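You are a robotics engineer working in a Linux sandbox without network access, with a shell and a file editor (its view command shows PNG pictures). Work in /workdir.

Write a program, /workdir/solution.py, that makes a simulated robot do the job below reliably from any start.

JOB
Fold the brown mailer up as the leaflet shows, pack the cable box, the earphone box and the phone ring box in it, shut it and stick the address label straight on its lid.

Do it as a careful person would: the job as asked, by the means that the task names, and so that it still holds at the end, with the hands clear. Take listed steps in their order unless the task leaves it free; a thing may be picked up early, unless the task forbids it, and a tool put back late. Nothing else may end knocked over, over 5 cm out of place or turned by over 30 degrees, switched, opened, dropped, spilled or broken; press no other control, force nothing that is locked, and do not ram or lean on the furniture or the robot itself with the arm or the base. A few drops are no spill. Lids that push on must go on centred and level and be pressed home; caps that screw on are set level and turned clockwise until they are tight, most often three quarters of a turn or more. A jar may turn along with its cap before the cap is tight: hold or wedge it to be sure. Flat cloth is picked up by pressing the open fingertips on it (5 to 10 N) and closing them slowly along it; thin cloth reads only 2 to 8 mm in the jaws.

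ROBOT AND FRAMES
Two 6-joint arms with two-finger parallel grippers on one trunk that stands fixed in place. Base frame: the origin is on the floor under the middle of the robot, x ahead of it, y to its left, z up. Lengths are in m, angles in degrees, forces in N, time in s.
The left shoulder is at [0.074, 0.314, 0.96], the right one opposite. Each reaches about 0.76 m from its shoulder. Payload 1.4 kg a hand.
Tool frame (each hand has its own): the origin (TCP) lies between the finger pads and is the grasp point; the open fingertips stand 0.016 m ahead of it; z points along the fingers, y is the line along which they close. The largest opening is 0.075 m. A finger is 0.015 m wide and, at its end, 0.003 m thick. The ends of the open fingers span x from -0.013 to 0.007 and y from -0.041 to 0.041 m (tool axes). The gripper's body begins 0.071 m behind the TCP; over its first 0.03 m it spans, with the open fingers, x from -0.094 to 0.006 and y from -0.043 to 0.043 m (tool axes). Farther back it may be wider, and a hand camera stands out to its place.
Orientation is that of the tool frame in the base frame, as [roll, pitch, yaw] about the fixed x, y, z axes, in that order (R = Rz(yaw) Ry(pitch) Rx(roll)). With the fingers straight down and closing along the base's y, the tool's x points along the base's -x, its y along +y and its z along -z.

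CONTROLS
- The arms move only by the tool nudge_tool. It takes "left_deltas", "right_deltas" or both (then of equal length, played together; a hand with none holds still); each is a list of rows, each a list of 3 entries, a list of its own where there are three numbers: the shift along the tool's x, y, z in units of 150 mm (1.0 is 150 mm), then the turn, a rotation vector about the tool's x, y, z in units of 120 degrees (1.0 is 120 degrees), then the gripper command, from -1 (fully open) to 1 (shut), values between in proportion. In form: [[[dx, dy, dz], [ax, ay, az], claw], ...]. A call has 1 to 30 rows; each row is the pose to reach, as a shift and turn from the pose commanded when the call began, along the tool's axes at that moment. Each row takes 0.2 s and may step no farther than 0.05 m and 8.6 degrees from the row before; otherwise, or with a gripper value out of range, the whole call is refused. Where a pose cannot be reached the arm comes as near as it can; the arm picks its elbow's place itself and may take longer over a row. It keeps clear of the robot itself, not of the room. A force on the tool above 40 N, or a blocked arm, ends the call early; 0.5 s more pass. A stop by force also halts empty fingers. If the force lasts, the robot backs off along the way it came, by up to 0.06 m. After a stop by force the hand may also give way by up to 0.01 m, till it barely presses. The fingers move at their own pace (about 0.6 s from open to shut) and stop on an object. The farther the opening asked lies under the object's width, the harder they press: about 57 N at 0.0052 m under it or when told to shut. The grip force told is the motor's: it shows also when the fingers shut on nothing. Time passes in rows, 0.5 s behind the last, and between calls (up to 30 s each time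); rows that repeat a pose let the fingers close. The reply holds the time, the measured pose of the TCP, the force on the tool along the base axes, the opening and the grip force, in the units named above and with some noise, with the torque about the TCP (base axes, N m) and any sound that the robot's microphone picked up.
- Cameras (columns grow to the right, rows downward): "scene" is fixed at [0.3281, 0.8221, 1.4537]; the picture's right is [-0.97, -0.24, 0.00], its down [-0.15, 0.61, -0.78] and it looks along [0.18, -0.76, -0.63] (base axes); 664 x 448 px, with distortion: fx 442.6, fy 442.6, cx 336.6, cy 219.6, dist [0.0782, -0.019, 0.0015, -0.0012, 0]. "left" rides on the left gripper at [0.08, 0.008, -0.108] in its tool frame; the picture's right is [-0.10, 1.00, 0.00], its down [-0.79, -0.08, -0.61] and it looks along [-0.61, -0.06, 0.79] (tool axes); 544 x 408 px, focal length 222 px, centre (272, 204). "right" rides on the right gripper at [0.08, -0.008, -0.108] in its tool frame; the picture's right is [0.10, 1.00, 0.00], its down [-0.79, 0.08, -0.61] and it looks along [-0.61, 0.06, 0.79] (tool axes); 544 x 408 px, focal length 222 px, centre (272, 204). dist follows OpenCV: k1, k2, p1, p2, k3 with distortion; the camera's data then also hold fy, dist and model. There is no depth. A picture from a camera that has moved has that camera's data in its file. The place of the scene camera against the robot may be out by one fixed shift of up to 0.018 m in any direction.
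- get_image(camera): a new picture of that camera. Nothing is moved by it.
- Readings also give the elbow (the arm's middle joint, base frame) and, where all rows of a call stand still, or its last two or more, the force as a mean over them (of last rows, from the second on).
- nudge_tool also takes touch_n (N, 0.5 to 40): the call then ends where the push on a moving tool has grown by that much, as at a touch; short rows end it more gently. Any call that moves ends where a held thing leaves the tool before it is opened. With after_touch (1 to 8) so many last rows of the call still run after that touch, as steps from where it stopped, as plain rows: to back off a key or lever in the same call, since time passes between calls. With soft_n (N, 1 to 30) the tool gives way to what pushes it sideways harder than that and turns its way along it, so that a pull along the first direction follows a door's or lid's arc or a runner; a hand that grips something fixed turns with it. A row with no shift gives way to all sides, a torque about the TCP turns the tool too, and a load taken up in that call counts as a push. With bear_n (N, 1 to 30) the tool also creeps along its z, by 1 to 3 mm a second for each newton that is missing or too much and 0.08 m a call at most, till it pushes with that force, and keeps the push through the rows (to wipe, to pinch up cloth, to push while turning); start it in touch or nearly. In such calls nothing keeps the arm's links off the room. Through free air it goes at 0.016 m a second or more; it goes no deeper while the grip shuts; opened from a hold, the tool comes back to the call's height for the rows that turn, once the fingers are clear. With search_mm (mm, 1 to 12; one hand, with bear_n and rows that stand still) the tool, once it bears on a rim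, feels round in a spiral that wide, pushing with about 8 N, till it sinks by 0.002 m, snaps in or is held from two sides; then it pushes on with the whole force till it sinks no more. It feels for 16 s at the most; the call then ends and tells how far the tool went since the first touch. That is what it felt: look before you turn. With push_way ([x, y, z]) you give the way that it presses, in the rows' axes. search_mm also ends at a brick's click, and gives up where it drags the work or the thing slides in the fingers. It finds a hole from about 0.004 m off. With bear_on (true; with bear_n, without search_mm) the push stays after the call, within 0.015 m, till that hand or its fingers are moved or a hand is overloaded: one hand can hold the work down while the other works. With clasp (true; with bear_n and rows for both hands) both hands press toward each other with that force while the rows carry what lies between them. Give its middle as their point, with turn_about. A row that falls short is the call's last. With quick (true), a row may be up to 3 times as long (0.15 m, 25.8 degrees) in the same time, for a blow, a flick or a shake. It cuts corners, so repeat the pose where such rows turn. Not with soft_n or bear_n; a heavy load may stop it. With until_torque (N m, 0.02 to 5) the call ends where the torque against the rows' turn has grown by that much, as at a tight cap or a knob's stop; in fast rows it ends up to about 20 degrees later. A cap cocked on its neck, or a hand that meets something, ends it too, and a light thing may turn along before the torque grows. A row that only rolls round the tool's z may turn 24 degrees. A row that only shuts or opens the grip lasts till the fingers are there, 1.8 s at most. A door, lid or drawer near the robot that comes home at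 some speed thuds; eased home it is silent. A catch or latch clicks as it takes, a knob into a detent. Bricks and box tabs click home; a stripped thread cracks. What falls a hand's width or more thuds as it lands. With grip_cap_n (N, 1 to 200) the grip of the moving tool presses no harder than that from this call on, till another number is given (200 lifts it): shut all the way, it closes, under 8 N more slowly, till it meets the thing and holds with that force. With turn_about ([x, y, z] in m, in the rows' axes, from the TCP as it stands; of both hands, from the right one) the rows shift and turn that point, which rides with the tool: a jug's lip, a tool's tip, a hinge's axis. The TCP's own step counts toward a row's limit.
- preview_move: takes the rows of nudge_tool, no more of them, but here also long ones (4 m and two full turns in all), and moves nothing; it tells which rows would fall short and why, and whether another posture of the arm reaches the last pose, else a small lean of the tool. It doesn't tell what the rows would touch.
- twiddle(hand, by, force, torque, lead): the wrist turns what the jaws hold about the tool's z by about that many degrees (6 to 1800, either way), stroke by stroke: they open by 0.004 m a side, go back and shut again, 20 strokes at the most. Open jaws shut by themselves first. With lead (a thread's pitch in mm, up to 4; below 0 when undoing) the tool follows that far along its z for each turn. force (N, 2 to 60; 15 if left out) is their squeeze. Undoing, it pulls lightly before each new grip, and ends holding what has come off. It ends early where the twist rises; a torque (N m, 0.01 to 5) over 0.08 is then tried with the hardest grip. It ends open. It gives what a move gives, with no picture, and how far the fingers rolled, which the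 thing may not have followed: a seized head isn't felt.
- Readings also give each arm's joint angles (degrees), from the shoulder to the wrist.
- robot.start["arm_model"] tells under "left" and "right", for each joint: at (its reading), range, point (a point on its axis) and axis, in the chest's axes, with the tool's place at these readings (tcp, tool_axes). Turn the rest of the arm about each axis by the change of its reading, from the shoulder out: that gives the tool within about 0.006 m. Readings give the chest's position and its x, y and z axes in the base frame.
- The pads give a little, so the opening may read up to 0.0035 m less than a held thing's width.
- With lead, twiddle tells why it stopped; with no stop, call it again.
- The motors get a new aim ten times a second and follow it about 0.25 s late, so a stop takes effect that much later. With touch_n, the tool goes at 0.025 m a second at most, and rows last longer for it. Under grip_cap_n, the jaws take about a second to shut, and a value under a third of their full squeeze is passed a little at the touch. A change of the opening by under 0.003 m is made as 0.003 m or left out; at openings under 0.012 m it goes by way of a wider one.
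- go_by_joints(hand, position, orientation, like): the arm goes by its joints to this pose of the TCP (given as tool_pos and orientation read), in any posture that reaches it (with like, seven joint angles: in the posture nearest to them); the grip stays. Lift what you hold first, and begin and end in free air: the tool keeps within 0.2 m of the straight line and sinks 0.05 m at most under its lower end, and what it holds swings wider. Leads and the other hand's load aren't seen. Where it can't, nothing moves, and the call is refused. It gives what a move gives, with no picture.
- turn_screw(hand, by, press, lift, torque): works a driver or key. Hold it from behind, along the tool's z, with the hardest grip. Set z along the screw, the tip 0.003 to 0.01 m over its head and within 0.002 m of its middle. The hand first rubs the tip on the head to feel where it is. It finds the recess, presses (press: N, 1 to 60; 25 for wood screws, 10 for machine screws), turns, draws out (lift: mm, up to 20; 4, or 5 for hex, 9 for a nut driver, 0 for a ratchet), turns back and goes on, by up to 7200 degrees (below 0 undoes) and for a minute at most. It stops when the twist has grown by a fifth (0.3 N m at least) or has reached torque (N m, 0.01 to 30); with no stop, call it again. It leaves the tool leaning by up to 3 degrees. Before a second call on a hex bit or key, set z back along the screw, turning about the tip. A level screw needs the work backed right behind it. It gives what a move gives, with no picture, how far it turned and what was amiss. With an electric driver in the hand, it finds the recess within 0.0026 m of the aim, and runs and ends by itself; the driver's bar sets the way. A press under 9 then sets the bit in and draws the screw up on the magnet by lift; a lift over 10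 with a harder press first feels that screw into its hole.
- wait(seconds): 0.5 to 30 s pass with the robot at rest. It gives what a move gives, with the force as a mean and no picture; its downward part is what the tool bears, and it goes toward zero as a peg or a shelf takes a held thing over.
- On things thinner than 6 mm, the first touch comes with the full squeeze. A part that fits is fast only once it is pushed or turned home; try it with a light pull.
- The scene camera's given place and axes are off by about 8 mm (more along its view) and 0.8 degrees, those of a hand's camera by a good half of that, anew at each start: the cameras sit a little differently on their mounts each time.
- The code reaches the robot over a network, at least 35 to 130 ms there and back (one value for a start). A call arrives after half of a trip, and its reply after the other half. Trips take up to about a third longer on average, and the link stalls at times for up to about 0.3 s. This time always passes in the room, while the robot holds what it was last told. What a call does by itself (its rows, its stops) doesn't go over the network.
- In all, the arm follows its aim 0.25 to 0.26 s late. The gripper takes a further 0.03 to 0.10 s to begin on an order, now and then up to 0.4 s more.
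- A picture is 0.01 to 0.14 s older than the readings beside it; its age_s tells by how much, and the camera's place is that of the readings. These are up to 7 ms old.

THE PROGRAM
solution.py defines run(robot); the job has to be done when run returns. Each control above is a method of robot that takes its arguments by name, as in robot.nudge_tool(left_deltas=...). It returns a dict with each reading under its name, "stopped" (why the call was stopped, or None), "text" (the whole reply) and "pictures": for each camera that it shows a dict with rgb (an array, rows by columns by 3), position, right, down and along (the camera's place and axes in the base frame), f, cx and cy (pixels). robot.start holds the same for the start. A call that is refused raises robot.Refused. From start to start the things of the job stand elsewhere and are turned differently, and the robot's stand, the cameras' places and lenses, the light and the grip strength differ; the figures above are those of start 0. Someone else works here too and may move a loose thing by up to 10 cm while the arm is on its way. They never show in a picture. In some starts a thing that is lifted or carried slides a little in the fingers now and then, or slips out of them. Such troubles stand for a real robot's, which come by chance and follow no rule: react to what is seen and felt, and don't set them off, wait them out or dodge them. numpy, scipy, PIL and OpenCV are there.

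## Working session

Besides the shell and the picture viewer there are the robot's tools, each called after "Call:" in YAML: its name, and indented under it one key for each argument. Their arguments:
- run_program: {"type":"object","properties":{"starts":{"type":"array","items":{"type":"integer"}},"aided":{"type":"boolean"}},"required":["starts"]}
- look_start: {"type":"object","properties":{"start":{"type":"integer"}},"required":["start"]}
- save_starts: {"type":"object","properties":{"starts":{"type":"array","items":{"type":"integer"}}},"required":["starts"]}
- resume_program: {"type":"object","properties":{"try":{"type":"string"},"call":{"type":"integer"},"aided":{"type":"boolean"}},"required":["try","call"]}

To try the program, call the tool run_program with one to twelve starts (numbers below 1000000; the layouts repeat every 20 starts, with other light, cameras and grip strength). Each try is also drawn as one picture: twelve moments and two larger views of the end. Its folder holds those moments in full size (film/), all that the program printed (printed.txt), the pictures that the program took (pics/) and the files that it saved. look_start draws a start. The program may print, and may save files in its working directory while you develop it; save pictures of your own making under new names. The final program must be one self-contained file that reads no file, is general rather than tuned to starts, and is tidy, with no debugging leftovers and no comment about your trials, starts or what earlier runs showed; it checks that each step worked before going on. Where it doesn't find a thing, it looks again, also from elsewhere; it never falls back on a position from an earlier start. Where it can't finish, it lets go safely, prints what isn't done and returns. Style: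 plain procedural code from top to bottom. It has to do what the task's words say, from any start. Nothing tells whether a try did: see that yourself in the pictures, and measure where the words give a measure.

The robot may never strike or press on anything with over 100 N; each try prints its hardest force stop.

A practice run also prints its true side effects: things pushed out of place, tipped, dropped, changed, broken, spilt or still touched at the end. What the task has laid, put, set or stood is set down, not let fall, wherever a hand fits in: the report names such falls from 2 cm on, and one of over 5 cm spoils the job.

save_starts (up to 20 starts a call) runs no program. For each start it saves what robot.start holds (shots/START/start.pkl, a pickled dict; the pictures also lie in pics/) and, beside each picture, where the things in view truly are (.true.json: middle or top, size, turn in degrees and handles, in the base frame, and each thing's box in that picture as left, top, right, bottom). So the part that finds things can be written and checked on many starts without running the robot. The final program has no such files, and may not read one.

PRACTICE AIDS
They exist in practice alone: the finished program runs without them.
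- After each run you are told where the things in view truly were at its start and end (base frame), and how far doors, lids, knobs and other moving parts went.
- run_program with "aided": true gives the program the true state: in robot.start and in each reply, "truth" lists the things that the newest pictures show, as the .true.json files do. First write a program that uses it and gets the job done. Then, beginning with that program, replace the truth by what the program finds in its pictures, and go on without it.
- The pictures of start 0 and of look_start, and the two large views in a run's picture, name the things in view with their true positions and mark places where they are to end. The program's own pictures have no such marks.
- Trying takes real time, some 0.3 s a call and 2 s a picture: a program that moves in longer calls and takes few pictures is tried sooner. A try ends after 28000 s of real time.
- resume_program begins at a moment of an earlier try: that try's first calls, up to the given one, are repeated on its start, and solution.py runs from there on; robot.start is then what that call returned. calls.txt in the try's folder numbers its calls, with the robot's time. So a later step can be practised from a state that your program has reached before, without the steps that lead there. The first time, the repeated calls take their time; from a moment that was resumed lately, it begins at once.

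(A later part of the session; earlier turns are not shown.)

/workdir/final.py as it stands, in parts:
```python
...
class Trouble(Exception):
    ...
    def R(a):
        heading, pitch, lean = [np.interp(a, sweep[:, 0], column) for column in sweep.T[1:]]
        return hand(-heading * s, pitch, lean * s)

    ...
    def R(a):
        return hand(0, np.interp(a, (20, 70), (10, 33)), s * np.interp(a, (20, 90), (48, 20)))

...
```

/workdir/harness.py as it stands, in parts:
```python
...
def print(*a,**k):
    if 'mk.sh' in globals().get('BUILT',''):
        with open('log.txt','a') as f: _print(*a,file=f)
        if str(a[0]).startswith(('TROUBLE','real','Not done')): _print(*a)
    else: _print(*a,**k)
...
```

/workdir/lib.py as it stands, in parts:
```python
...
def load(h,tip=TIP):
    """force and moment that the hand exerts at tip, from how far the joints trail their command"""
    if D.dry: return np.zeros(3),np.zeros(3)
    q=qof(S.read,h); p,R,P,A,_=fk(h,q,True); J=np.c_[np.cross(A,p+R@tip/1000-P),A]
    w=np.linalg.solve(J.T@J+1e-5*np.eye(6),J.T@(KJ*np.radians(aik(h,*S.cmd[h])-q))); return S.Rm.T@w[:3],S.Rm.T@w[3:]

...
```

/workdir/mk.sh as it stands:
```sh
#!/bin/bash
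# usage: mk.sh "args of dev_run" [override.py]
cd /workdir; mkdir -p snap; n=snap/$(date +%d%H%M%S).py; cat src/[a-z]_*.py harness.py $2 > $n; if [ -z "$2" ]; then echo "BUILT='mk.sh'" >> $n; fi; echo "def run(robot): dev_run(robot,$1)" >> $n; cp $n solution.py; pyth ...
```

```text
truly, at the start (base frame, m): brown mailer middle [0.242, -0.047, 0.751], turned -73.0 degrees; cable box middle [0.473, 0.324, 0.762], turned -73.0 degrees; brown mailer inside top [0.246, -0.046, 0.753], turned -73.0 degrees; earphone box middle [0.397, 0.305, 0.762], turned -81.0 degrees; phone ring box middle [0.321, 0.286, 0.762], turned -70.0 degrees; address label middle [0.361, -0.365, 0.825], turned -90.0 degrees; brown mailer back wall middle [0.319, -0.024, 0.751], turned to -0.0 degrees (shut 90.0, open 0.0); brown mailer right outer wall middle [0.276, -0.159, 0.751], turned to -0.0 degrees (shut 90.0, open 0.0); brown mailer front wall middle [0.165, -0.07, 0.751], turned to 0.0 degrees (shut 90.0, open 0.0); brown mailer right back ear middle [0.349, -0.127, 0.751], turned to 0.0 degrees (shut 90.0, open 0.0); brown mailer right front ear middle [0.197, -0.173, 0.751], turned to -0.0 degrees (shut 90.0, open 0.0); brown mailer right wall top middle [0.285, -0.19, 0.751], turned to -0.0 degrees (shut 90.0, open 0.0); brown mailer left outer wall middle [0.208, 0.066, 0.751], turned to -0.0 degrees (shut 90.0, open 0.0); brown mailer lid middle [0.395, -0.001, 0.751], turned to -0.0 degrees (shut 90.0, open 0.0); brown mailer left back ear middle [0.287, 0.079, 0.751], turned to 0.0 degrees (shut 90.0, open 0.0); brown mailer right inner wall middle [0.294, -0.221, 0.751], turned to -0.0 degrees (shut 90.0, open 0.0)
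truly, at the end (base frame, m): brown mailer middle [0.416, 0.02, 0.751], turned -101.0 degrees; address label middle [0.415, 0.005, 0.809], turned -100.0 degrees; label feeder middle [0.405, -0.365, 0.787], turned -90.0 degrees; picking tray middle [0.397, 0.305, 0.757], turned -76.0 degrees; brown mailer left wall top middle [0.432, 0.103, 0.81], turned to 86.7 degrees (shut 90.0, open 0.0); brown mailer left outer wall middle [0.432, 0.107, 0.781], turned to 89.5 degrees (shut 90.0, open 0.0); brown mailer left inner wall middle [0.431, 0.1, 0.782], turned to 92.6 degrees (shut 90.0, open 0.0); brown mailer left lid wing middle [0.43, 0.09, 0.787], turned to 103.3 degrees (shut 90.0, open 0.0); brown mailer right wall top middle [0.399, -0.064, 0.81], turned to 89.0 degrees (shut 90.0, open 0.0); brown mailer front wall middle [0.365, 0.029, 0.78], turned to 89.3 degrees (shut 90.0, open 0.0); brown mailer right outer wall middle [0.399, -0.067, 0.781], turned to 89.5 degrees (shut 90.0, open 0.0); brown mailer right inner wall middle [0.4, -0.06, 0.781], turned to 90.3 degrees (shut 90.0, open 0.0); brown mailer lid middle [0.416, 0.02, 0.807], turned to 91.5 degrees (shut 90.0, open 0.0); brown mailer back wall middle [0.465, 0.01, 0.781], turned to 91.2 degrees (shut 90.0, open 0.0); square parcel middle [0.666, 0.305, 0.77], turned -96.0 degrees
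truly, parts that move: brown mailer back wall turns from 90 (shut) to 0 (open) degrees: -0 at the start, -0 to 162.2 on the way, 91.2 at the end; brown mailer right outer wall turns from 90 (shut) to 0 (open) degrees: -0 at the start, -0 to 90.4 on the way, 89.5 at the end; brown mailer front wall turns from 90 (shut) to 0 (open) degrees: 0 at the start, 0 to 98.3 on the way, 89.3 at the end; brown mailer right back ear turns from 90 (shut) to 0 (open) degrees: 0 at the start, -77.7 to 172 on the way, 89.4 at the end; brown mailer right front ear turns from 90 (shut) to 0 (open) degrees: -0 at the start, -1.1 to 171.2 on the way, 89.4 at the end; brown mailer right wall top turns from 90 (shut) to 0 (open) degrees: -0 at the start, -0 to 98.3 on the way, 89 at the end; brown mailer left outer wall turns from 90 (shut) to 0 (open) degrees: -0 at the start, -2.2 to 90.8 on the way, 89.5 at the end; brown mailer lid turns from 90 (shut) to 0 (open) degrees: -0 at the start, -3.2 to 91.5 on the way, 91.5 at the end
crease_side, try 1: the right side did not come up.
The mailer is folded, packed, shut and labelled.

start 115: the program ran to its end; ended at 882 s after 877 calls; force stops 0; side effects: none; picture: runs/102_start115/film.png
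truly, at the start (base frame, m): brown mailer middle [0.249, -0.083, 0.751], turned -104.0 degrees; cable box middle [0.235, 0.235, 0.762], turned 80.0 degrees; brown mailer inside top [0.253, -0.084, 0.753], turned -104.0 degrees; earphone box middle [0.311, 0.217, 0.762], turned 72.0 degrees; phone ring box middle [0.386, 0.199, 0.762], turned 83.0 degrees; address label middle [0.361, -0.465, 0.825], turned -90.0 degrees; brown mailer left inner wall middle [0.291, 0.093, 0.751], turned to -0.0 degrees (shut 90.0, open 0.0); brown mailer left wall top middle [0.284, 0.063, 0.751], turned to -0.0 degrees (shut 90.0, open 0.0); picking tray middle [0.311, 0.217, 0.757], turned 77.0 degrees; brown mailer left outer wall middle [0.276, 0.031, 0.751], turned to -0.0 degrees (shut 90.0, open 0.0); brown mailer left back ear middle [0.351, 0.003, 0.751], turned to 0.0 degrees (shut 90.0, open 0.0); brown mailer left front ear middle [0.197, 0.04, 0.751], turned to -0.0 degrees (shut 90.0, open 0.0); brown mailer back wall middle [0.327, -0.102, 0.751], turned to -0.0 degrees (shut 90.0, open 0.0); brown mailer right back ear middle [0.3, -0.206, 0.751], turned to 0.0 degrees (shut 90.0, open 0.0); brown mailer left lid wing middle [0.427, -0.025, 0.751], turned to 0.0 degrees (shut 90.0, open 0.0); brown mailer right outer wall middle [0.221, -0.197, 0.751], turned to -0.0 degrees (shut 90.0, open 0.0)
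truly, at the end (base frame, m): brown mailer middle [0.411, 0.032, 0.751], turned -100.0 degrees; address label middle [0.412, 0.017, 0.809], turned -99.0 degrees; picking tray middle [0.311, 0.221, 0.757], turned 78.0 degrees; label feeder middle [0.405, -0.465, 0.787], turned -90.0 degrees; brown mailer left wall top middle [0.427, 0.116, 0.81], turned to 84.1 degrees (shut 90.0, open 0.0); brown mailer left outer wall middle [0.427, 0.119, 0.781], turned to 89.5 degrees (shut 90.0, open 0.0); brown mailer left inner wall middle [0.426, 0.112, 0.782], turned to 95.2 degrees (shut 90.0, open 0.0); brown mailer left lid wing middle [0.425, 0.103, 0.787], turned to 103.3 degrees (shut 90.0, open 0.0); brown mailer right wall top middle [0.396, -0.052, 0.81], turned to 89.6 degrees (shut 90.0, open 0.0); brown mailer front wall middle [0.36, 0.041, 0.78], turned to 89.3 degrees (shut 90.0, open 0.0); brown mailer right outer wall middle [0.395, -0.055, 0.781], turned to 89.5 degrees (shut 90.0, open 0.0); brown mailer right inner wall middle [0.397, -0.048, 0.781], turned to 89.7 degrees (shut 90.0, open 0.0); brown mailer lid middle [0.412, 0.032, 0.807], turned to 91.5 degrees (shut 90.0, open 0.0); brown mailer back wall middle [0.461, 0.023, 0.781], turned to 91.2 degrees (shut 90.0, open 0.0); small flat parcel middle [0.654, 0.401, 0.761], turned -109.0 degrees
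truly, parts that move: brown mailer left inner wall turns from 90 (shut) to 0 (open) degrees: -0 at the start, -0 to 108.8 on the way, 95.2 at the end; brown mailer left wall top turns from 90 (shut) to 0 (open) degrees: -0 at the start, -0.1 to 89.4 on the way, 84.1 at the end; brown mailer left outer wall turns from 90 (shut) to 0 (open) degrees: -0 at the start, -0.5 to 90.5 on the way, 89.5 at the end; brown mailer left back ear turns from 90 (shut) to 0 (open) degrees: 0 at the start, -44.7 to 172 on the way, 89.5 at the end; brown mailer left front ear turns from 90 (shut) to 0 (open) degrees: -0 at the start, -0 to 172 on the way, 89.4 at the end; brown mailer back wall turns from 90 (shut) to 0 (open) degrees: -0 at the start, -0 to 162.3 on the way, 91.2 at the end; brown mailer right back ear turns from 90 (shut) to 0 (open) degrees: 0 at the start, -77.9 to 172 on the way, 89.4 at the end; brown mailer left lid wing turns from 90 (shut) to 0 (open) degrees: 0 at the start, 0 to 172 on the way, 103.3 at the end
The mailer is folded, packed, shut and labelled.

start 117: the program ran to its end; ended at 869 s after 936 calls; force stops 0; side effects: none; picture: runs/102_start117/film.png
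truly, at the start (base frame, m): brown mailer middle [0.415, 0.028, 0.751], turned -111.0 degrees; cable box middle [0.388, 0.335, 0.762], turned 126.0 degrees; brown mailer inside top [0.419, 0.027, 0.753], turned -111.0 degrees; earphone box middle [0.453, 0.378, 0.762], turned 118.0 degrees; phone ring box middle [0.519, 0.421, 0.762], turned 129.0 degrees; address label middle [0.461, -0.365, 0.825], turned -90.0 degrees; label feeder middle [0.505, -0.365, 0.787], turned -90.0 degrees; brown mailer left front ear middle [0.38, 0.157, 0.751], turned to -0.0 degrees (shut 90.0, open 0.0); brown mailer left wall top middle [0.469, 0.168, 0.751], turned to -0.0 degrees (shut 90.0, open 0.0); brown mailer left inner wall middle [0.48, 0.197, 0.751], turned to -0.0 degrees (shut 90.0, open 0.0); brown mailer left outer wall middle [0.457, 0.138, 0.751], turned to -0.0 degrees (shut 90.0, open 0.0); brown mailer front wall middle [0.34, 0.057, 0.751], turned to 0.0 degrees (shut 90.0, open 0.0); picking tray middle [0.453, 0.378, 0.757], turned 123.0 degrees; brown mailer right inner wall middle [0.35, -0.141, 0.751], turned to -0.0 degrees (shut 90.0, open 0.0); brown mailer right wall top middle [0.361, -0.112, 0.751], turned to -0.0 degrees (shut 90.0, open 0.0); brown mailer left back ear middle [0.527, 0.1, 0.751], turned to 0.0 degrees (shut 90.0, open 0.0)
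truly, at the end (base frame, m): address label middle [0.405, 0.02, 0.809], turned -97.0 degrees; picking tray middle [0.454, 0.386, 0.757], turned 122.0 degrees; brown mailer left wall top middle [0.41, 0.115, 0.81], turned to 81.1 degrees (shut 90.0, open 0.0); label feeder middle [0.505, -0.365, 0.787], turned -90.0 degrees; brown mailer left outer wall middle [0.411, 0.118, 0.781], turned to 89.6 degrees (shut 90.0, open 0.0); brown mailer left inner wall middle [0.41, 0.111, 0.782], turned to 98.1 degrees (shut 90.0, open 0.0); brown mailer left lid wing middle [0.41, 0.102, 0.787], turned to 103.3 degrees (shut 90.0, open 0.0); brown mailer right wall top middle [0.391, -0.054, 0.809], turned to 91.2 degrees (shut 90.0, open 0.0); brown mailer right outer wall middle [0.39, -0.058, 0.781], turned to 89.5 degrees (shut 90.0, open 0.0); brown mailer front wall middle [0.349, 0.036, 0.78], turned to 89.3 degrees (shut 90.0, open 0.0); brown mailer right inner wall middle [0.391, -0.05, 0.781], turned to 88.1 degrees (shut 90.0, open 0.0); brown mailer tuck flap middle [0.352, 0.036, 0.779], turned to 88.0 degrees (shut 90.0, open 0.0); brown mailer lid middle [0.401, 0.03, 0.807], turned to 91.5 degrees (shut 90.0, open 0.0); brown mailer right lid wing middle [0.393, -0.041, 0.787], turned to 103.2 degrees (shut 90.0, open 0.0); left drawer of the table middle [0.448, 0.26, 0.655], slid to 0.0 (shut 0.0, open 0.31); brown mailer back wall middle [0.451, 0.025, 0.781], turned to 91.2 degrees (shut 90.0, open 0.0)
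truly, parts that move: brown mailer left front ear turns from 90 (shut) to 0 (open) degrees: -0 at the start, -0 to 172 on the way, 89.4 at the end; brown mailer left wall top turns from 90 (shut) to 0 (open) degrees: -0 at the start, -0.2 to 84.7 on the way, 81.1 at the end; brown mailer left inner wall turns from 90 (shut) to 0 (open) degrees: -0 at the start, -0 to 110.2 on the way, 98.1 at the end; brown mailer left outer wall turns from 90 (shut) to 0 (open) degrees: -0 at the start, -2.4 to 90.8 on the way, 89.6 at the end; brown mailer front wall turns from 90 (shut) to 0 (open) degrees: 0 at the start, 0 to 97.1 on the way, 89.3 at the end; brown mailer right inner wall turns from 90 (shut) to 0 (open) degrees: -0 at the start, -0.1 to 110.2 on the way, 88.1 at the end; brown mailer right wall top turns from 90 (shut) to 0 (open) degrees: -0 at the start, -0.1 to 98.7 on the way, 91.2 at the end; brown mailer left back ear turns from 90 (shut) to 0 (open) degrees: 0 at the start, -44.3 to 172 on the way, 89.5 at the end
pack, try 1: the phone ring box slipped out.
The mailer is folded, packed, shut and labelled.

start 118: the program ran to its end; ended at 847 s after 893 calls; force stops 0; side effects: none; picture: runs/102_start118/film.png
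truly, at the start (base frame, m): brown mailer middle [0.229, -0.068, 0.751], turned -92.0 degrees; cable box middle [0.383, 0.415, 0.762], turned 9.0 degrees; brown mailer inside top [0.233, -0.068, 0.753], turned -92.0 degrees; earphone box middle [0.391, 0.338, 0.762], turned 1.0 degrees; phone ring box middle [0.399, 0.26, 0.762], turned 12.0 degrees; address label middle [0.361, -0.365, 0.825], turned -90.0 degrees; brown mailer back wall middle [0.309, -0.07, 0.751], turned to -0.0 degrees (shut 90.0, open 0.0); brown mailer left back ear middle [0.31, 0.038, 0.751], turned to 0.0 degrees (shut 90.0, open 0.0); brown mailer left outer wall middle [0.232, 0.05, 0.751], turned to -0.0 degrees (shut 90.0, open 0.0); brown mailer lid middle [0.388, -0.072, 0.751], turned to -0.0 degrees (shut 90.0, open 0.0); brown mailer front wall middle [0.148, -0.065, 0.751], turned to -0.0 degrees (shut 90.0, open 0.0); brown mailer right back ear middle [0.305, -0.177, 0.751], turned to 0.0 degrees (shut 90.0, open 0.0); brown mailer right outer wall middle [0.225, -0.185, 0.751], turned to -0.0 degrees (shut 90.0, open 0.0); brown mailer left lid wing middle [0.391, 0.026, 0.751], turned to 0.0 degrees (shut 90.0, open 0.0); brown mailer left wall top middle [0.233, 0.082, 0.751], turned to -0.0 degrees (shut 90.0, open 0.0); brown mailer left front ear middle [0.152, 0.042, 0.751], turned to -0.0 degrees (shut 90.0, open 0.0)
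truly, at the end (base frame, m): brown mailer middle [0.399, 0.047, 0.751], turned -90.0 degrees; address label middle [0.402, 0.032, 0.809], turned -89.0 degrees; label feeder middle [0.405, -0.365, 0.787], turned -90.0 degrees; picking tray middle [0.391, 0.338, 0.757], turned 6.0 degrees; brown mailer left wall top middle [0.398, 0.132, 0.81], turned to 89.7 degrees (shut 90.0, open 0.0); brown mailer left outer wall middle [0.398, 0.135, 0.781], turned to 89.5 degrees (shut 90.0, open 0.0); brown mailer left inner wall middle [0.398, 0.128, 0.781], turned to 89.6 degrees (shut 90.0, open 0.0); brown mailer left lid wing middle [0.4, 0.119, 0.787], turned to 103.3 degrees (shut 90.0, open 0.0); brown mailer right wall top middle [0.399, -0.038, 0.81], turned to 88.4 degrees (shut 90.0, open 0.0); brown mailer right outer wall middle [0.399, -0.042, 0.781], turned to 89.5 degrees (shut 90.0, open 0.0); brown mailer right inner wall middle [0.399, -0.035, 0.782], turned to 90.9 degrees (shut 90.0, open 0.0); brown mailer front wall middle [0.347, 0.047, 0.78], turned to 89.3 degrees (shut 90.0, open 0.0); brown mailer lid middle [0.399, 0.047, 0.807], turned to 91.5 degrees (shut 90.0, open 0.0); brown mailer back wall middle [0.449, 0.047, 0.781], turned to 91.2 degrees (shut 90.0, open 0.0)
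truly, parts that move: brown mailer back wall turns from 90 (shut) to 0 (open) degrees: -0 at the start, -0 to 161.7 on the way, 91.2 at the end; brown mailer left back ear turns from 90 (shut) to 0 (open) degrees: 0 at the start, -43.3 to 172 on the way, 89.4 at the end; brown mailer left outer wall turns from 90 (shut) to 0 (open) degrees: -0 at the start, -4 to 90.5 on the way, 89.5 at the end; brown mailer lid turns from 90 (shut) to 0 (open) degrees: -0 at the start, -1.9 to 91.5 on the way, 91.5 at the end; brown mailer front wall turns from 90 (shut) to 0 (open) degrees: -0 at the start, -0 to 97.9 on the way, 89.3 at the end; brown mailer right back ear turns from 90 (shut) to 0 (open) degrees: 0 at the start, -75.9 to 172 on the way, 89.4 at the end; brown mailer right outer wall turns from 90 (shut) to 0 (open) degrees: -0 at the start, -0 to 90.8 on the way, 89.5 at the end; brown mailer left lid wing turns from 90 (shut) to 0 (open) degrees: 0 at the start, 0 to 172 on the way, 103.3 at the end
The mailer is folded, packed, shut and labelled.
```

```bash
cd /workdir; ls runs/102_start104/pics | sed -n '1,6p;$p'; ls runs/102_start104/pics | wc -l; ls runs/102_start104/film; sed -n '560,575p' runs/102_start104/calls.txt | cut -c1-200; du -sh runs/102_start104; df -h . | tail -1
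```

```text
000_left.json
000_left.png
000_right.json
000_right.png
000_scene.json
000_scene.png
923_scene.png
470
00_0s.png
01_100s.png
02_349s.png
03_495s.png
04_593s.png
05_646s.png
06_692s.png
07_748s.png
08_806s.png
09_840s.png
10_908s.png
11_912s.png
560 616.9 s get_image
561 617.0 s get_image
562 617.5 s preview_move
563 621.2 s nudge_tool
564 621.3 s preview_move
565 622.5 s nudge_tool
566 622.7 s get_image
567 622.8 s get_image
568 623.2 s preview_move
569 624.2 s nudge_tool
570 624.4 s preview_move
571 625.2 s nudge_tool
572 625.4 s preview_move
573 626.2 s nudge_tool
574 626.3 s preview_move
575 627.6 s nudge_tool
88M	runs/102_start104
/dev/vda        252G  6.7G   75G   9% /
```

View /workdir/runs/102_start104/film.png

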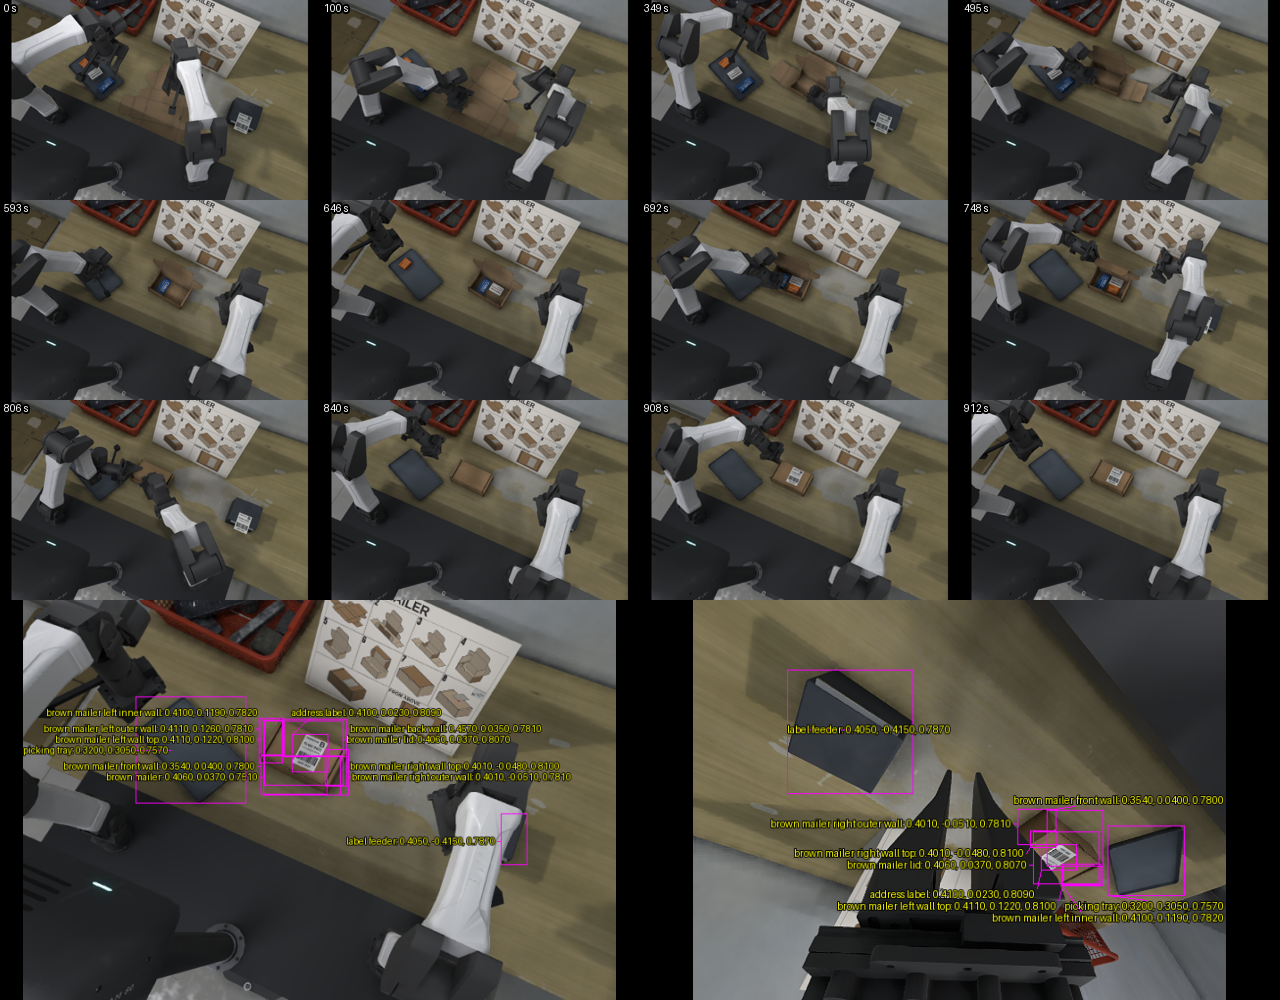

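```bash
cd /workdir; cat > chk.py <<'E'
import sys,glob,json,cv2,numpy as np,re,os
def crop(f,pt,half=95):
    d=json.load(open(f[:-3]+'json')); im=cv2.imread(f); R=np.array([d['right'],d['down'],d['along']]); l=R@(np.array(pt)-d['position']); s=d['f']/l[2]
    c=(d['cx']+s*l[0],d['cy']+s*l[1]); w=int(s*.3)
    return cv2.resize(cv2.getRectSubPix(im,(w,int(w*.75)),c),(240,180),interpolation=cv2.INTER_CUBIC)
def colours(im):
    b,g,r=[im[...,i].astype(float)+5 for i in range(3)]
    return min(((r>1.75*g)&(r>70)&(g>1.25*b)).sum(),((b>1.6*r)&(b>60)).sum())
T=[]
for d in sorted(glob.glob('runs/%s_start*'%sys.argv[1])):
    L=sorted(glob.glob(d+'/pics/*_left.png')); Sn=sorted(glob.glob(d+'/pics/*_scene.png')); pt=(.40,.02,.79)
    C=[crop(f,pt) for f in Sn[-32:]]; ok=[i for i,c in enumerate(C) if colours(c)>120]
    a=C[ok[-1]] if ok else C[0]*0; b=C[max(range(len(C)),key=lambda i:colours(C[i]))]; e=crop(Sn[-1],pt)
    t=(255*(np.hstack([b,a,e])/255.)**.75).astype(np.uint8); cv2.putText(t,d.split('start')[1],(3,16),0,.6,(0,255,255),2); T.append(t)
if len(T)%2: T.append(T[0]*0)
cv2.imwrite('v/a.png',np.vstack([np.hstack(T[i:i+2]) for i in range(0,len(T),2)]))
E
python3 chk.py 102
```

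```text
(no output)
```

View /workdir/v/a.png

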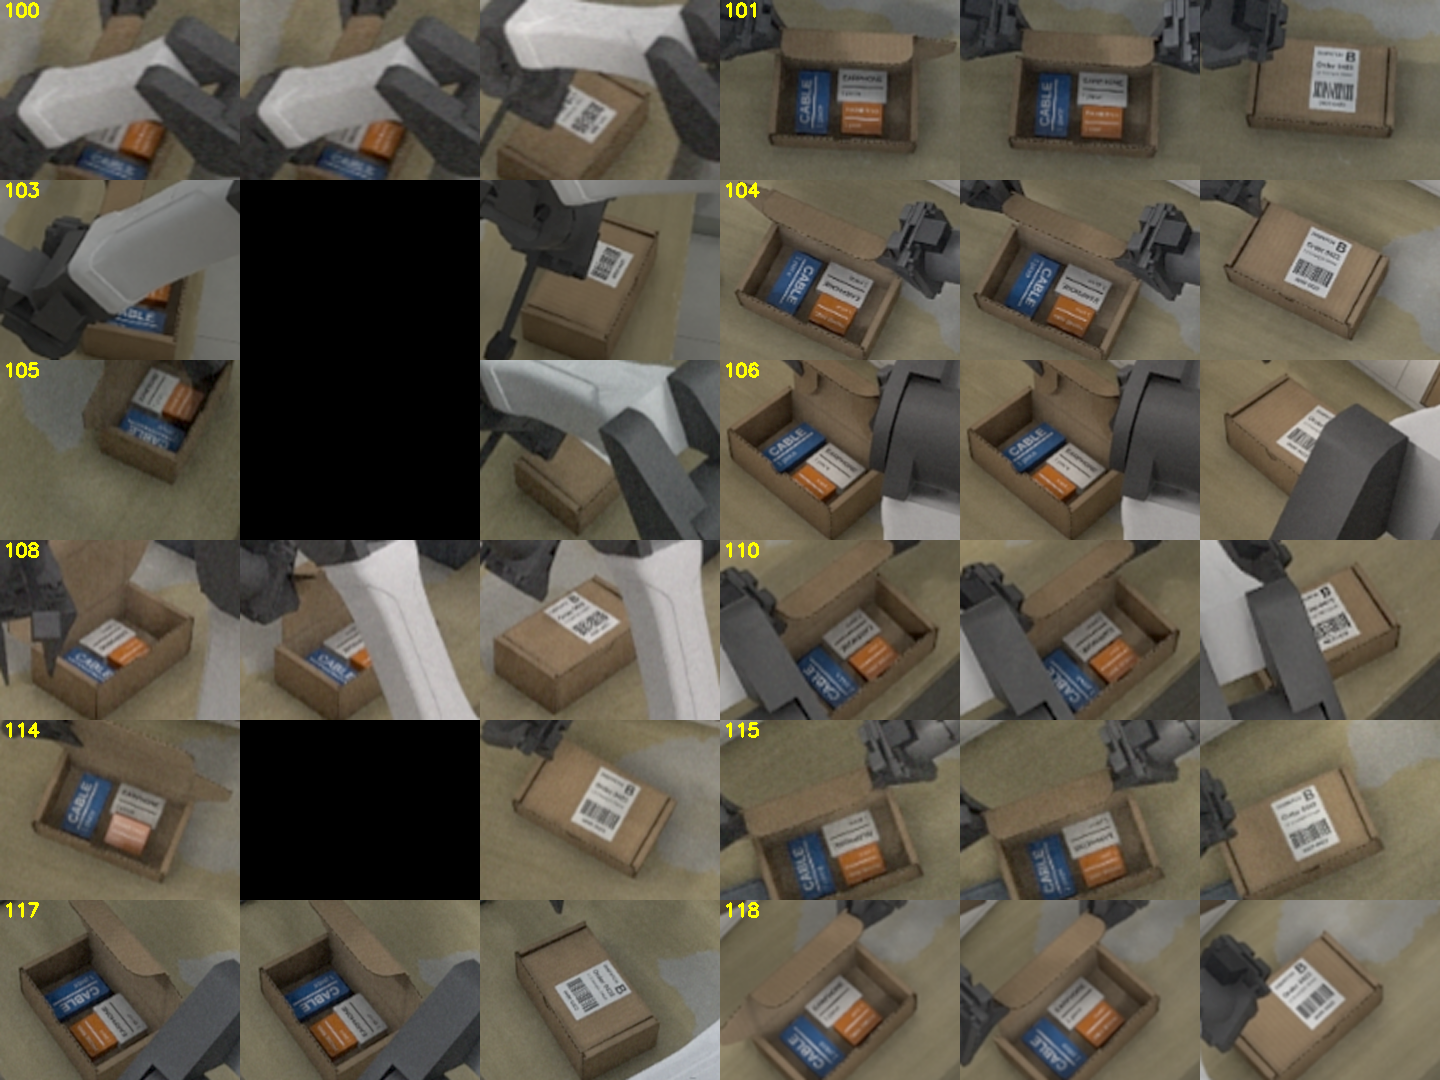

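```bash
cd /workdir; cat > pv.py <<'E'
import sys,glob,cv2,numpy as np,re
# pv.py run:start:from:to[:cams]  -> montage of pictures taken between those calls
def index(d):
    calls=[l.split() for l in open(d+'/calls.txt') if 'get_image' in l and l[0].isdigit() or re.match(r'\s*\d+ .*get_image',l)]
    return calls,sorted(f for f in glob.glob(d+'/pics/*.png') if not f.split('/')[-1].startswith('000'))
I=[]
for a in sys.argv[1:]:
    r,k,lo,hi,*c=a.split(':'); d='runs/%s_start%s'%(r,k)
    for f in sorted(glob.glob(d+'/pics/*.png')):
        n,cam=f.split('/')[-1][:-4].split('_')
        if int(lo)<=int(n)<=int(hi) and(not c or cam[0] in c[0]):
            im=cv2.resize((255*(cv2.imread(f)/255.)**.75).astype(np.uint8),(360,270),interpolation=cv2.INTER_AREA); cv2.putText(im,k+':'+n,(3,16),0,.6,(0,255,255),2); I.append(im)
while len(I)%4: I.append(I[0]*0)
cv2.imwrite('v/a.png',np.vstack([np.hstack(I[i:i+4]) for i in range(0,len(I),4)])); print(len(I))
E
for s in 104 117; do ls runs/102_start$s/pics/*.png | sed 's/.*\///; s/.png//' | awk -F_ '$1>560 && $1<760{printf "%s%s ",$1,substr($2,1,1)}'; echo; awk '$1>555 && $1<720 && $4=="get_image"{printf "%s@%d ",$1,$2}' runs/102_start$s/calls.txt; echo; done
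```

```text
566l 567r 568s 569l 576l 577r 578s 579l 580s 585l 586s 591l 592s 615l 616r 617s 618l 619s 622l 623s 628l 629s 642l 643r 644s 645l 652l 653r 654s 655l 656s 663l 664r 665s 674l 675r 676s 681l 682r 683s 686l 687r 688s 695l 696r 697s 711l 712r 713s 731l 732r 733s 736l 737r 738s 755l 756r 757s 
560@616 561@617 566@622 567@622 590@646 591@646 592@646 593@647 594@648 597@649 598@649 603@655 604@655 617@668 618@668 619@668 620@669 627@676 628@676 629@676 630@677 631@677 638@684 639@684 640@684 649@691 650@691 651@692 656@697 657@697 658@697 661@701 662@701 663@701 670@709 671@709 672@709 686@727 687@727 688@727 706@745 707@745 708@746 711@747 712@748 713@748 
562l 563r 564s 565l 572l 573r 574s 575l 576s 581l 582s 587l 588s 599l 600r 601s 602l 609l 610r 611s 612l 613s 618l 619s 624l 625s 644l 645r 646s 647l 648s 651l 652s 657l 658s 671l 672r 673s 674l 681l 682r 683s 684l 685s 692l 693r 694s 703l 704r 705s 710l 711r 712s 715l 716r 717s 724l 725r 726s 740l 741r 742s 
556@585 557@585 562@589 563@589 574@598 575@598 576@598 577@599 584@605 585@605 586@605 587@606 588@606 593@610 594@610 599@614 600@614 619@632 620@632 621@633 622@634 623@634 626@635 627@635 632@639 633@639 646@650 647@650 648@650 649@651 656@657 657@657 658@657 659@657 660@657 667@664 668@664 669@664 678@670 679@670 680@670 685@675 686@675 687@675 690@678 691@678 692@678 699@685 700@685 701@685 715@701 716@701 717@702 
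```

```bash
cd /workdir; python3 pv.py 102:104:585:630:l 102:117:618:660:l 102:117:644:648:s 102:104:615:619:s
```

```text
16
```

View /workdir/v/a.png

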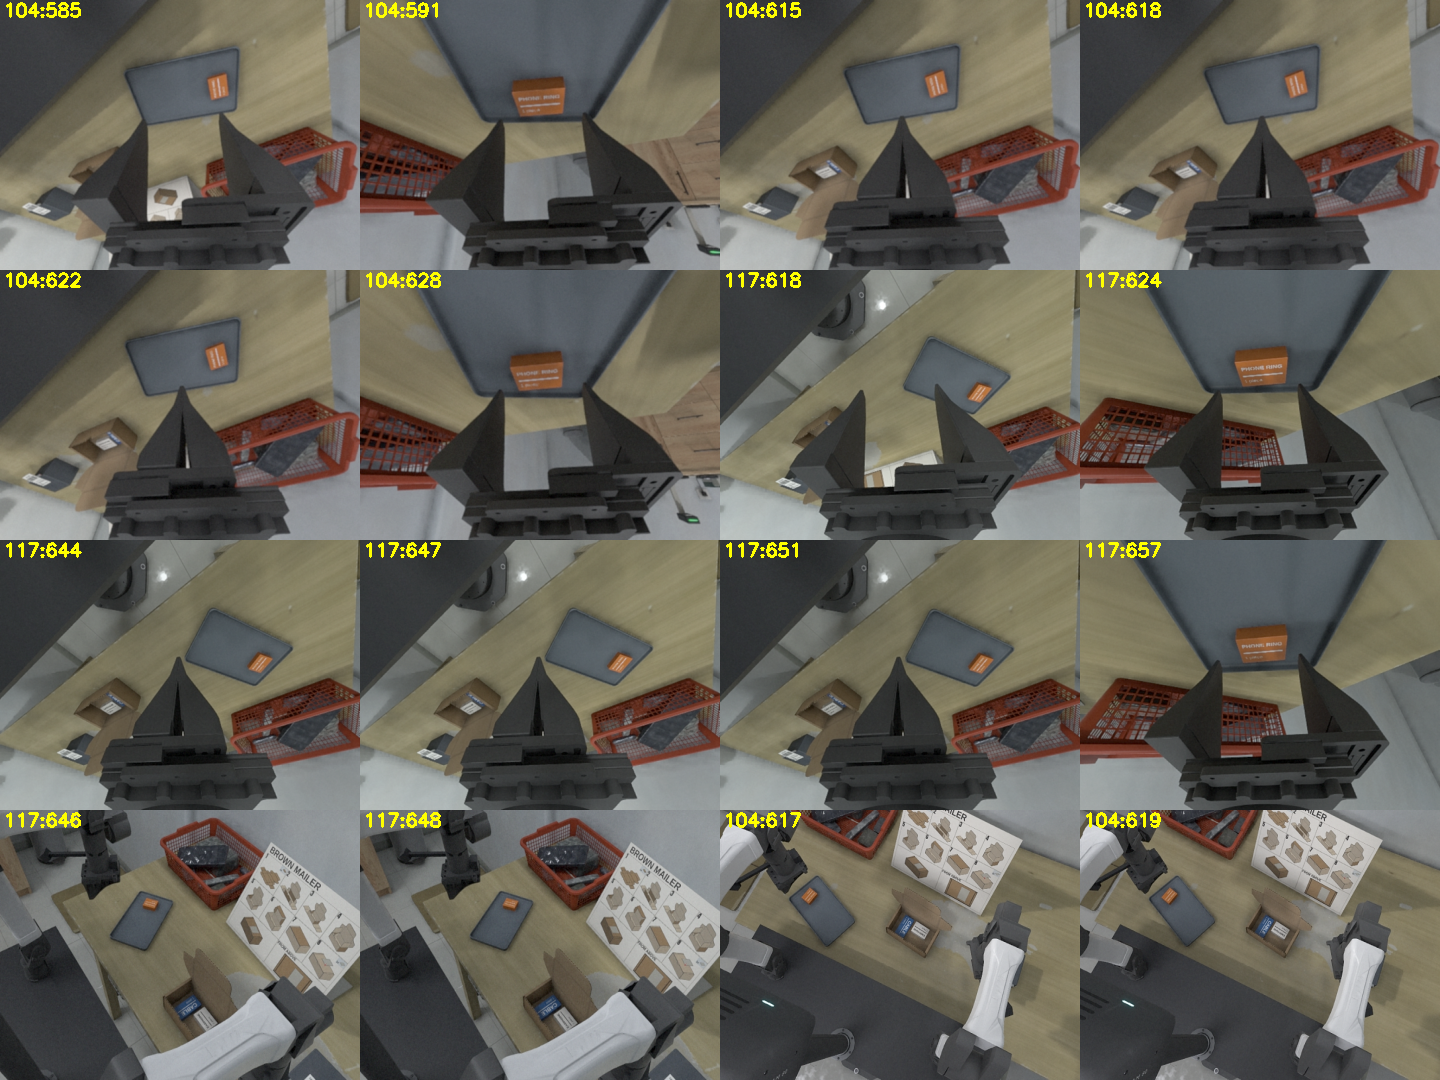

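```bash
cd /workdir; rm -f runs/0*_start*/shots.pkl; ./mk.sh 99,True; tail -1 solution.py
```

```text
def run(robot): dev_run(robot,99,True)
```

Call:
run_program:
  starts: [103,114,202,207,209,211,212,213,216,219,200,215]
  aided: true

```text
start 103: the program ran to its end; ended at 873 s after 902 calls; force stops 0; side effects: none; picture: runs/103_start103/film.png
truly, at the start (base frame, m): brown mailer middle [0.43, -0.072, 0.751], turned -104.0 degrees; cable box middle [0.527, 0.238, 0.762], turned -113.0 degrees; brown mailer inside top [0.434, -0.073, 0.753], turned -104.0 degrees; earphone box middle [0.457, 0.272, 0.762], turned -121.0 degrees; phone ring box middle [0.387, 0.306, 0.762], turned -110.0 degrees; address label middle [0.512, -0.431, 0.825], turned -89.0 degrees; brown mailer right front ear middle [0.328, -0.158, 0.751], turned to -0.0 degrees (shut 90.0, open 0.0); brown mailer front wall middle [0.352, -0.053, 0.751], turned to 0.0 degrees (shut 90.0, open 0.0); brown mailer right outer wall middle [0.402, -0.186, 0.751], turned to -0.0 degrees (shut 90.0, open 0.0); brown mailer right wall top middle [0.395, -0.217, 0.751], turned to -0.0 degrees (shut 90.0, open 0.0); brown mailer right inner wall middle [0.387, -0.248, 0.751], turned to -0.0 degrees (shut 90.0, open 0.0); brown mailer right back ear middle [0.482, -0.195, 0.751], turned to 0.0 degrees (shut 90.0, open 0.0); brown mailer left front ear middle [0.378, 0.051, 0.751], turned to -0.0 degrees (shut 90.0, open 0.0); brown mailer back wall middle [0.508, -0.091, 0.751], turned to -0.0 degrees (shut 90.0, open 0.0); brown mailer left outer wall middle [0.458, 0.043, 0.751], turned to -0.0 degrees (shut 90.0, open 0.0); brown mailer left wall top middle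 [0.465, 0.074, 0.751], turned to -0.0 degrees (shut 90.0, open 0.0)
truly, at the end (base frame, m): address label middle [0.391, 0.041, 0.809], turned -103.0 degrees; brown mailer left wall top middle [0.409, 0.14, 0.81], turned to 88.1 degrees (shut 90.0, open 0.0); picking tray middle [0.46, 0.278, 0.757], turned -115.0 degrees; brown mailer left outer wall middle [0.409, 0.143, 0.781], turned to 89.5 degrees (shut 90.0, open 0.0); brown mailer left inner wall middle [0.408, 0.136, 0.782], turned to 91.1 degrees (shut 90.0, open 0.0); brown mailer left lid wing middle [0.407, 0.127, 0.787], turned to 103.3 degrees (shut 90.0, open 0.0); brown mailer front wall middle [0.34, 0.067, 0.78], turned to 89.3 degrees (shut 90.0, open 0.0); brown mailer lid middle [0.392, 0.056, 0.807], turned to 91.5 degrees (shut 90.0, open 0.0); brown mailer right wall top middle [0.374, -0.027, 0.81], turned to 87.4 degrees (shut 90.0, open 0.0); label feeder middle [0.556, -0.43, 0.787], turned -89.0 degrees; brown mailer right outer wall middle [0.373, -0.03, 0.781], turned to 89.5 degrees (shut 90.0, open 0.0); brown mailer right inner wall middle [0.375, -0.023, 0.782], turned to 91.9 degrees (shut 90.0, open 0.0); brown mailer back wall middle [0.441, 0.046, 0.781], turned to 91.2 degrees (shut 90.0, open 0.0); right drawer of the table middle [0.498, -0.39, 0.655], slid to 0.0 (shut 0.0, open 0.31); left drawer of the table middle [0.498, 0.21, 0.655], slid to 0.0 (shut 0.0, open 0.31)
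truly, parts that move: brown mailer right front ear turns from 90 (shut) to 0 (open) degrees: -0 at the start, -1.3 to 171 on the way, 89.4 at the end; brown mailer front wall turns from 90 (shut) to 0 (open) degrees: 0 at the start, 0 to 97.2 on the way, 89.3 at the end; brown mailer right outer wall turns from 90 (shut) to 0 (open) degrees: -0 at the start, -0 to 90.7 on the way, 89.5 at the end; brown mailer right wall top turns from 90 (shut) to 0 (open) degrees: -0 at the start, -0 to 98.6 on the way, 87.4 at the end; brown mailer right inner wall turns from 90 (shut) to 0 (open) degrees: -0 at the start, -0 to 105.4 on the way, 91.9 at the end; brown mailer right back ear turns from 90 (shut) to 0 (open) degrees: 0 at the start, -77.2 to 172 on the way, 89.4 at the end; brown mailer left front ear turns from 90 (shut) to 0 (open) degrees: -0 at the start, -0 to 171.1 on the way, 89.4 at the end; brown mailer back wall turns from 90 (shut) to 0 (open) degrees: -0 at the start, -0 to 162.1 on the way, 91.2 at the end
real 1891 s, began 20:26:46

start 114: the program ran to its end; ended at 864 s after 870 calls; force stops 0; side effects: none; picture: runs/103_start114/film.png
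truly, at the start (base frame, m): brown mailer middle [0.242, -0.047, 0.751], turned -73.0 degrees; cable box middle [0.473, 0.324, 0.762], turned -73.0 degrees; brown mailer inside top [0.246, -0.046, 0.753], turned -73.0 degrees; earphone box middle [0.397, 0.305, 0.762], turned -81.0 degrees; phone ring box middle [0.321, 0.286, 0.762], turned -70.0 degrees; address label middle [0.361, -0.365, 0.825], turned -90.0 degrees; brown mailer back wall middle [0.319, -0.024, 0.751], turned to -0.0 degrees (shut 90.0, open 0.0); brown mailer right outer wall middle [0.276, -0.159, 0.751], turned to -0.0 degrees (shut 90.0, open 0.0); brown mailer front wall middle [0.165, -0.07, 0.751], turned to 0.0 degrees (shut 90.0, open 0.0); brown mailer right back ear middle [0.349, -0.127, 0.751], turned to 0.0 degrees (shut 90.0, open 0.0); brown mailer right front ear middle [0.197, -0.173, 0.751], turned to -0.0 degrees (shut 90.0, open 0.0); brown mailer right wall top middle [0.285, -0.19, 0.751], turned to -0.0 degrees (shut 90.0, open 0.0); brown mailer left outer wall middle [0.208, 0.066, 0.751], turned to -0.0 degrees (shut 90.0, open 0.0); brown mailer lid middle [0.395, -0.001, 0.751], turned to -0.0 degrees (shut 90.0, open 0.0); brown mailer left back ear middle [0.287, 0.079, 0.751], turned to 0.0 degrees (shut 90.0, open 0.0); brown mailer right inner wall middle [0.294, -0.221, 0.751], turned to -0.0 degrees (shut 90.0, open 0.0)
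truly, at the end (base frame, m): brown mailer middle [0.408, 0.028, 0.751], turned -101.0 degrees; address label middle [0.406, 0.014, 0.809], turned -102.0 degrees; label feeder middle [0.405, -0.365, 0.787], turned -90.0 degrees; picking tray middle [0.397, 0.305, 0.757], turned -76.0 degrees; brown mailer left wall top middle [0.424, 0.112, 0.81], turned to 85.8 degrees (shut 90.0, open 0.0); brown mailer left outer wall middle [0.425, 0.115, 0.781], turned to 89.5 degrees (shut 90.0, open 0.0); brown mailer left inner wall middle [0.423, 0.108, 0.782], turned to 93.5 degrees (shut 90.0, open 0.0); brown mailer left lid wing middle [0.423, 0.099, 0.787], turned to 103.3 degrees (shut 90.0, open 0.0); brown mailer front wall middle [0.357, 0.039, 0.78], turned to 89.3 degrees (shut 90.0, open 0.0); brown mailer right wall top middle [0.391, -0.055, 0.81], turned to 90.1 degrees (shut 90.0, open 0.0); brown mailer lid middle [0.408, 0.028, 0.807], turned to 91.5 degrees (shut 90.0, open 0.0); brown mailer right outer wall middle [0.391, -0.058, 0.781], turned to 89.5 degrees (shut 90.0, open 0.0); brown mailer right inner wall middle [0.392, -0.051, 0.781], turned to 89.2 degrees (shut 90.0, open 0.0); brown mailer back wall middle [0.458, 0.019, 0.781], turned to 91.2 degrees (shut 90.0, open 0.0); square parcel middle [0.666, 0.305, 0.77], turned -96.0 degrees
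truly, parts that move: brown mailer back wall turns from 90 (shut) to 0 (open) degrees: -0 at the start, -0 to 162.2 on the way, 91.2 at the end; brown mailer right outer wall turns from 90 (shut) to 0 (open) degrees: -0 at the start, -0 to 90.7 on the way, 89.5 at the end; brown mailer front wall turns from 90 (shut) to 0 (open) degrees: 0 at the start, 0 to 98.2 on the way, 89.3 at the end; brown mailer right back ear turns from 90 (shut) to 0 (open) degrees: 0 at the start, -77.5 to 172 on the way, 89.4 at the end; brown mailer right front ear turns from 90 (shut) to 0 (open) degrees: -0 at the start, -1.2 to 172 on the way, 89.4 at the end; brown mailer right wall top turns from 90 (shut) to 0 (open) degrees: -0 at the start, -0 to 98.6 on the way, 90.1 at the end; brown mailer left outer wall turns from 90 (shut) to 0 (open) degrees: -0 at the start, -1.7 to 90.8 on the way, 89.5 at the end; brown mailer lid turns from 90 (shut) to 0 (open) degrees: -0 at the start, -1.9 to 91.5 on the way, 91.5 at the end
real 1840 s, began 20:27:06

start 202: the program ran to its end; ended at 876 s after 930 calls; force stops 0; side effects: none; picture: runs/103_start202/film.png
truly, at the start (base frame, m): brown mailer middle [0.359, 0.029, 0.751], turned -118.0 degrees; cable box middle [0.357, 0.289, 0.762], turned 142.0 degrees; brown mailer inside top [0.362, 0.027, 0.753], turned -118.0 degrees; earphone box middle [0.408, 0.349, 0.762], turned 134.0 degrees; phone ring box middle [0.459, 0.408, 0.762], turned 145.0 degrees; address label middle [0.461, -0.365, 0.825], turned -90.0 degrees; brown mailer right front ear middle [0.239, -0.029, 0.751], turned to -0.0 degrees (shut 90.0, open 0.0); brown mailer right outer wall middle [0.304, -0.075, 0.751], turned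 to -0.0 degrees (shut 90.0, open 0.0); brown mailer right wall top middle [0.289, -0.104, 0.751], turned to -0.0 degrees (shut 90.0, open 0.0); brown mailer right inner wall middle [0.275, -0.132, 0.751], turned to -0.0 degrees (shut 90.0, open 0.0); brown mailer front wall middle [0.288, 0.066, 0.751], turned to 0.0 degrees (shut 90.0, open 0.0); brown mailer right back ear middle [0.379, -0.103, 0.751], turned to 0.0 degrees (shut 90.0, open 0.0); brown mailer back wall middle [0.43, -0.008, 0.751], turned to -0.0 degrees (shut 90.0, open 0.0); brown mailer right lid wing middle [0.455, -0.132, 0.751], turned to 0.0 degrees (shut 90.0, open 0.0); brown mailer left front ear middle [0.338, 0.161, 0.751], turned to -0.0 degrees (shut 90.0, open 0.0); brown mailer left outer wall middle [0.413, 0.133, 0.751], turned to -0.0 degrees (shut 90.0, open 0.0)
truly, at the end (base frame, m): address label middle [0.402, 0.035, 0.809], turned -97.0 degrees; picking tray middle [0.408, 0.349, 0.757], turned 139.0 degrees; brown mailer left wall top middle [0.413, 0.134, 0.81], turned to 82.5 degrees (shut 90.0, open 0.0); label feeder middle [0.505, -0.365, 0.787], turned -90.0 degrees; brown mailer left outer wall middle [0.413, 0.137, 0.781], turned to 89.6 degrees (shut 90.0, open 0.0); brown mailer left inner wall middle [0.412, 0.13, 0.782], turned to 96.7 degrees (shut 90.0, open 0.0); brown mailer left lid wing middle [0.412, 0.121, 0.787], turned to 103.3 degrees (shut 90.0, open 0.0); brown mailer front wall middle [0.35, 0.056, 0.78], turned to 89.3 degrees (shut 90.0, open 0.0); brown mailer lid middle [0.402, 0.05, 0.807], turned to 91.5 degrees (shut 90.0, open 0.0); brown mailer right wall top middle [0.39, -0.035, 0.81], turned to 86.0 degrees (shut 90.0, open 0.0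); brown mailer right outer wall middle [0.39, -0.038, 0.781], turned to 89.5 degrees (shut 90.0, open 0.0); right drawer of the table middle [0.448, -0.34, 0.655], slid to 0.0 (shut 0.0, open 0.31); brown mailer right inner wall middle [0.391, -0.031, 0.782], turned to 93.2 degrees (shut 90.0, open 0.0); left drawer of the table middle [0.448, 0.26, 0.655], slid to 0.0 (shut 0.0, open 0.31); brown mailer back wall middle [0.452, 0.043, 0.781], turned to 91.2 degrees (shut 90.0, open 0.0)
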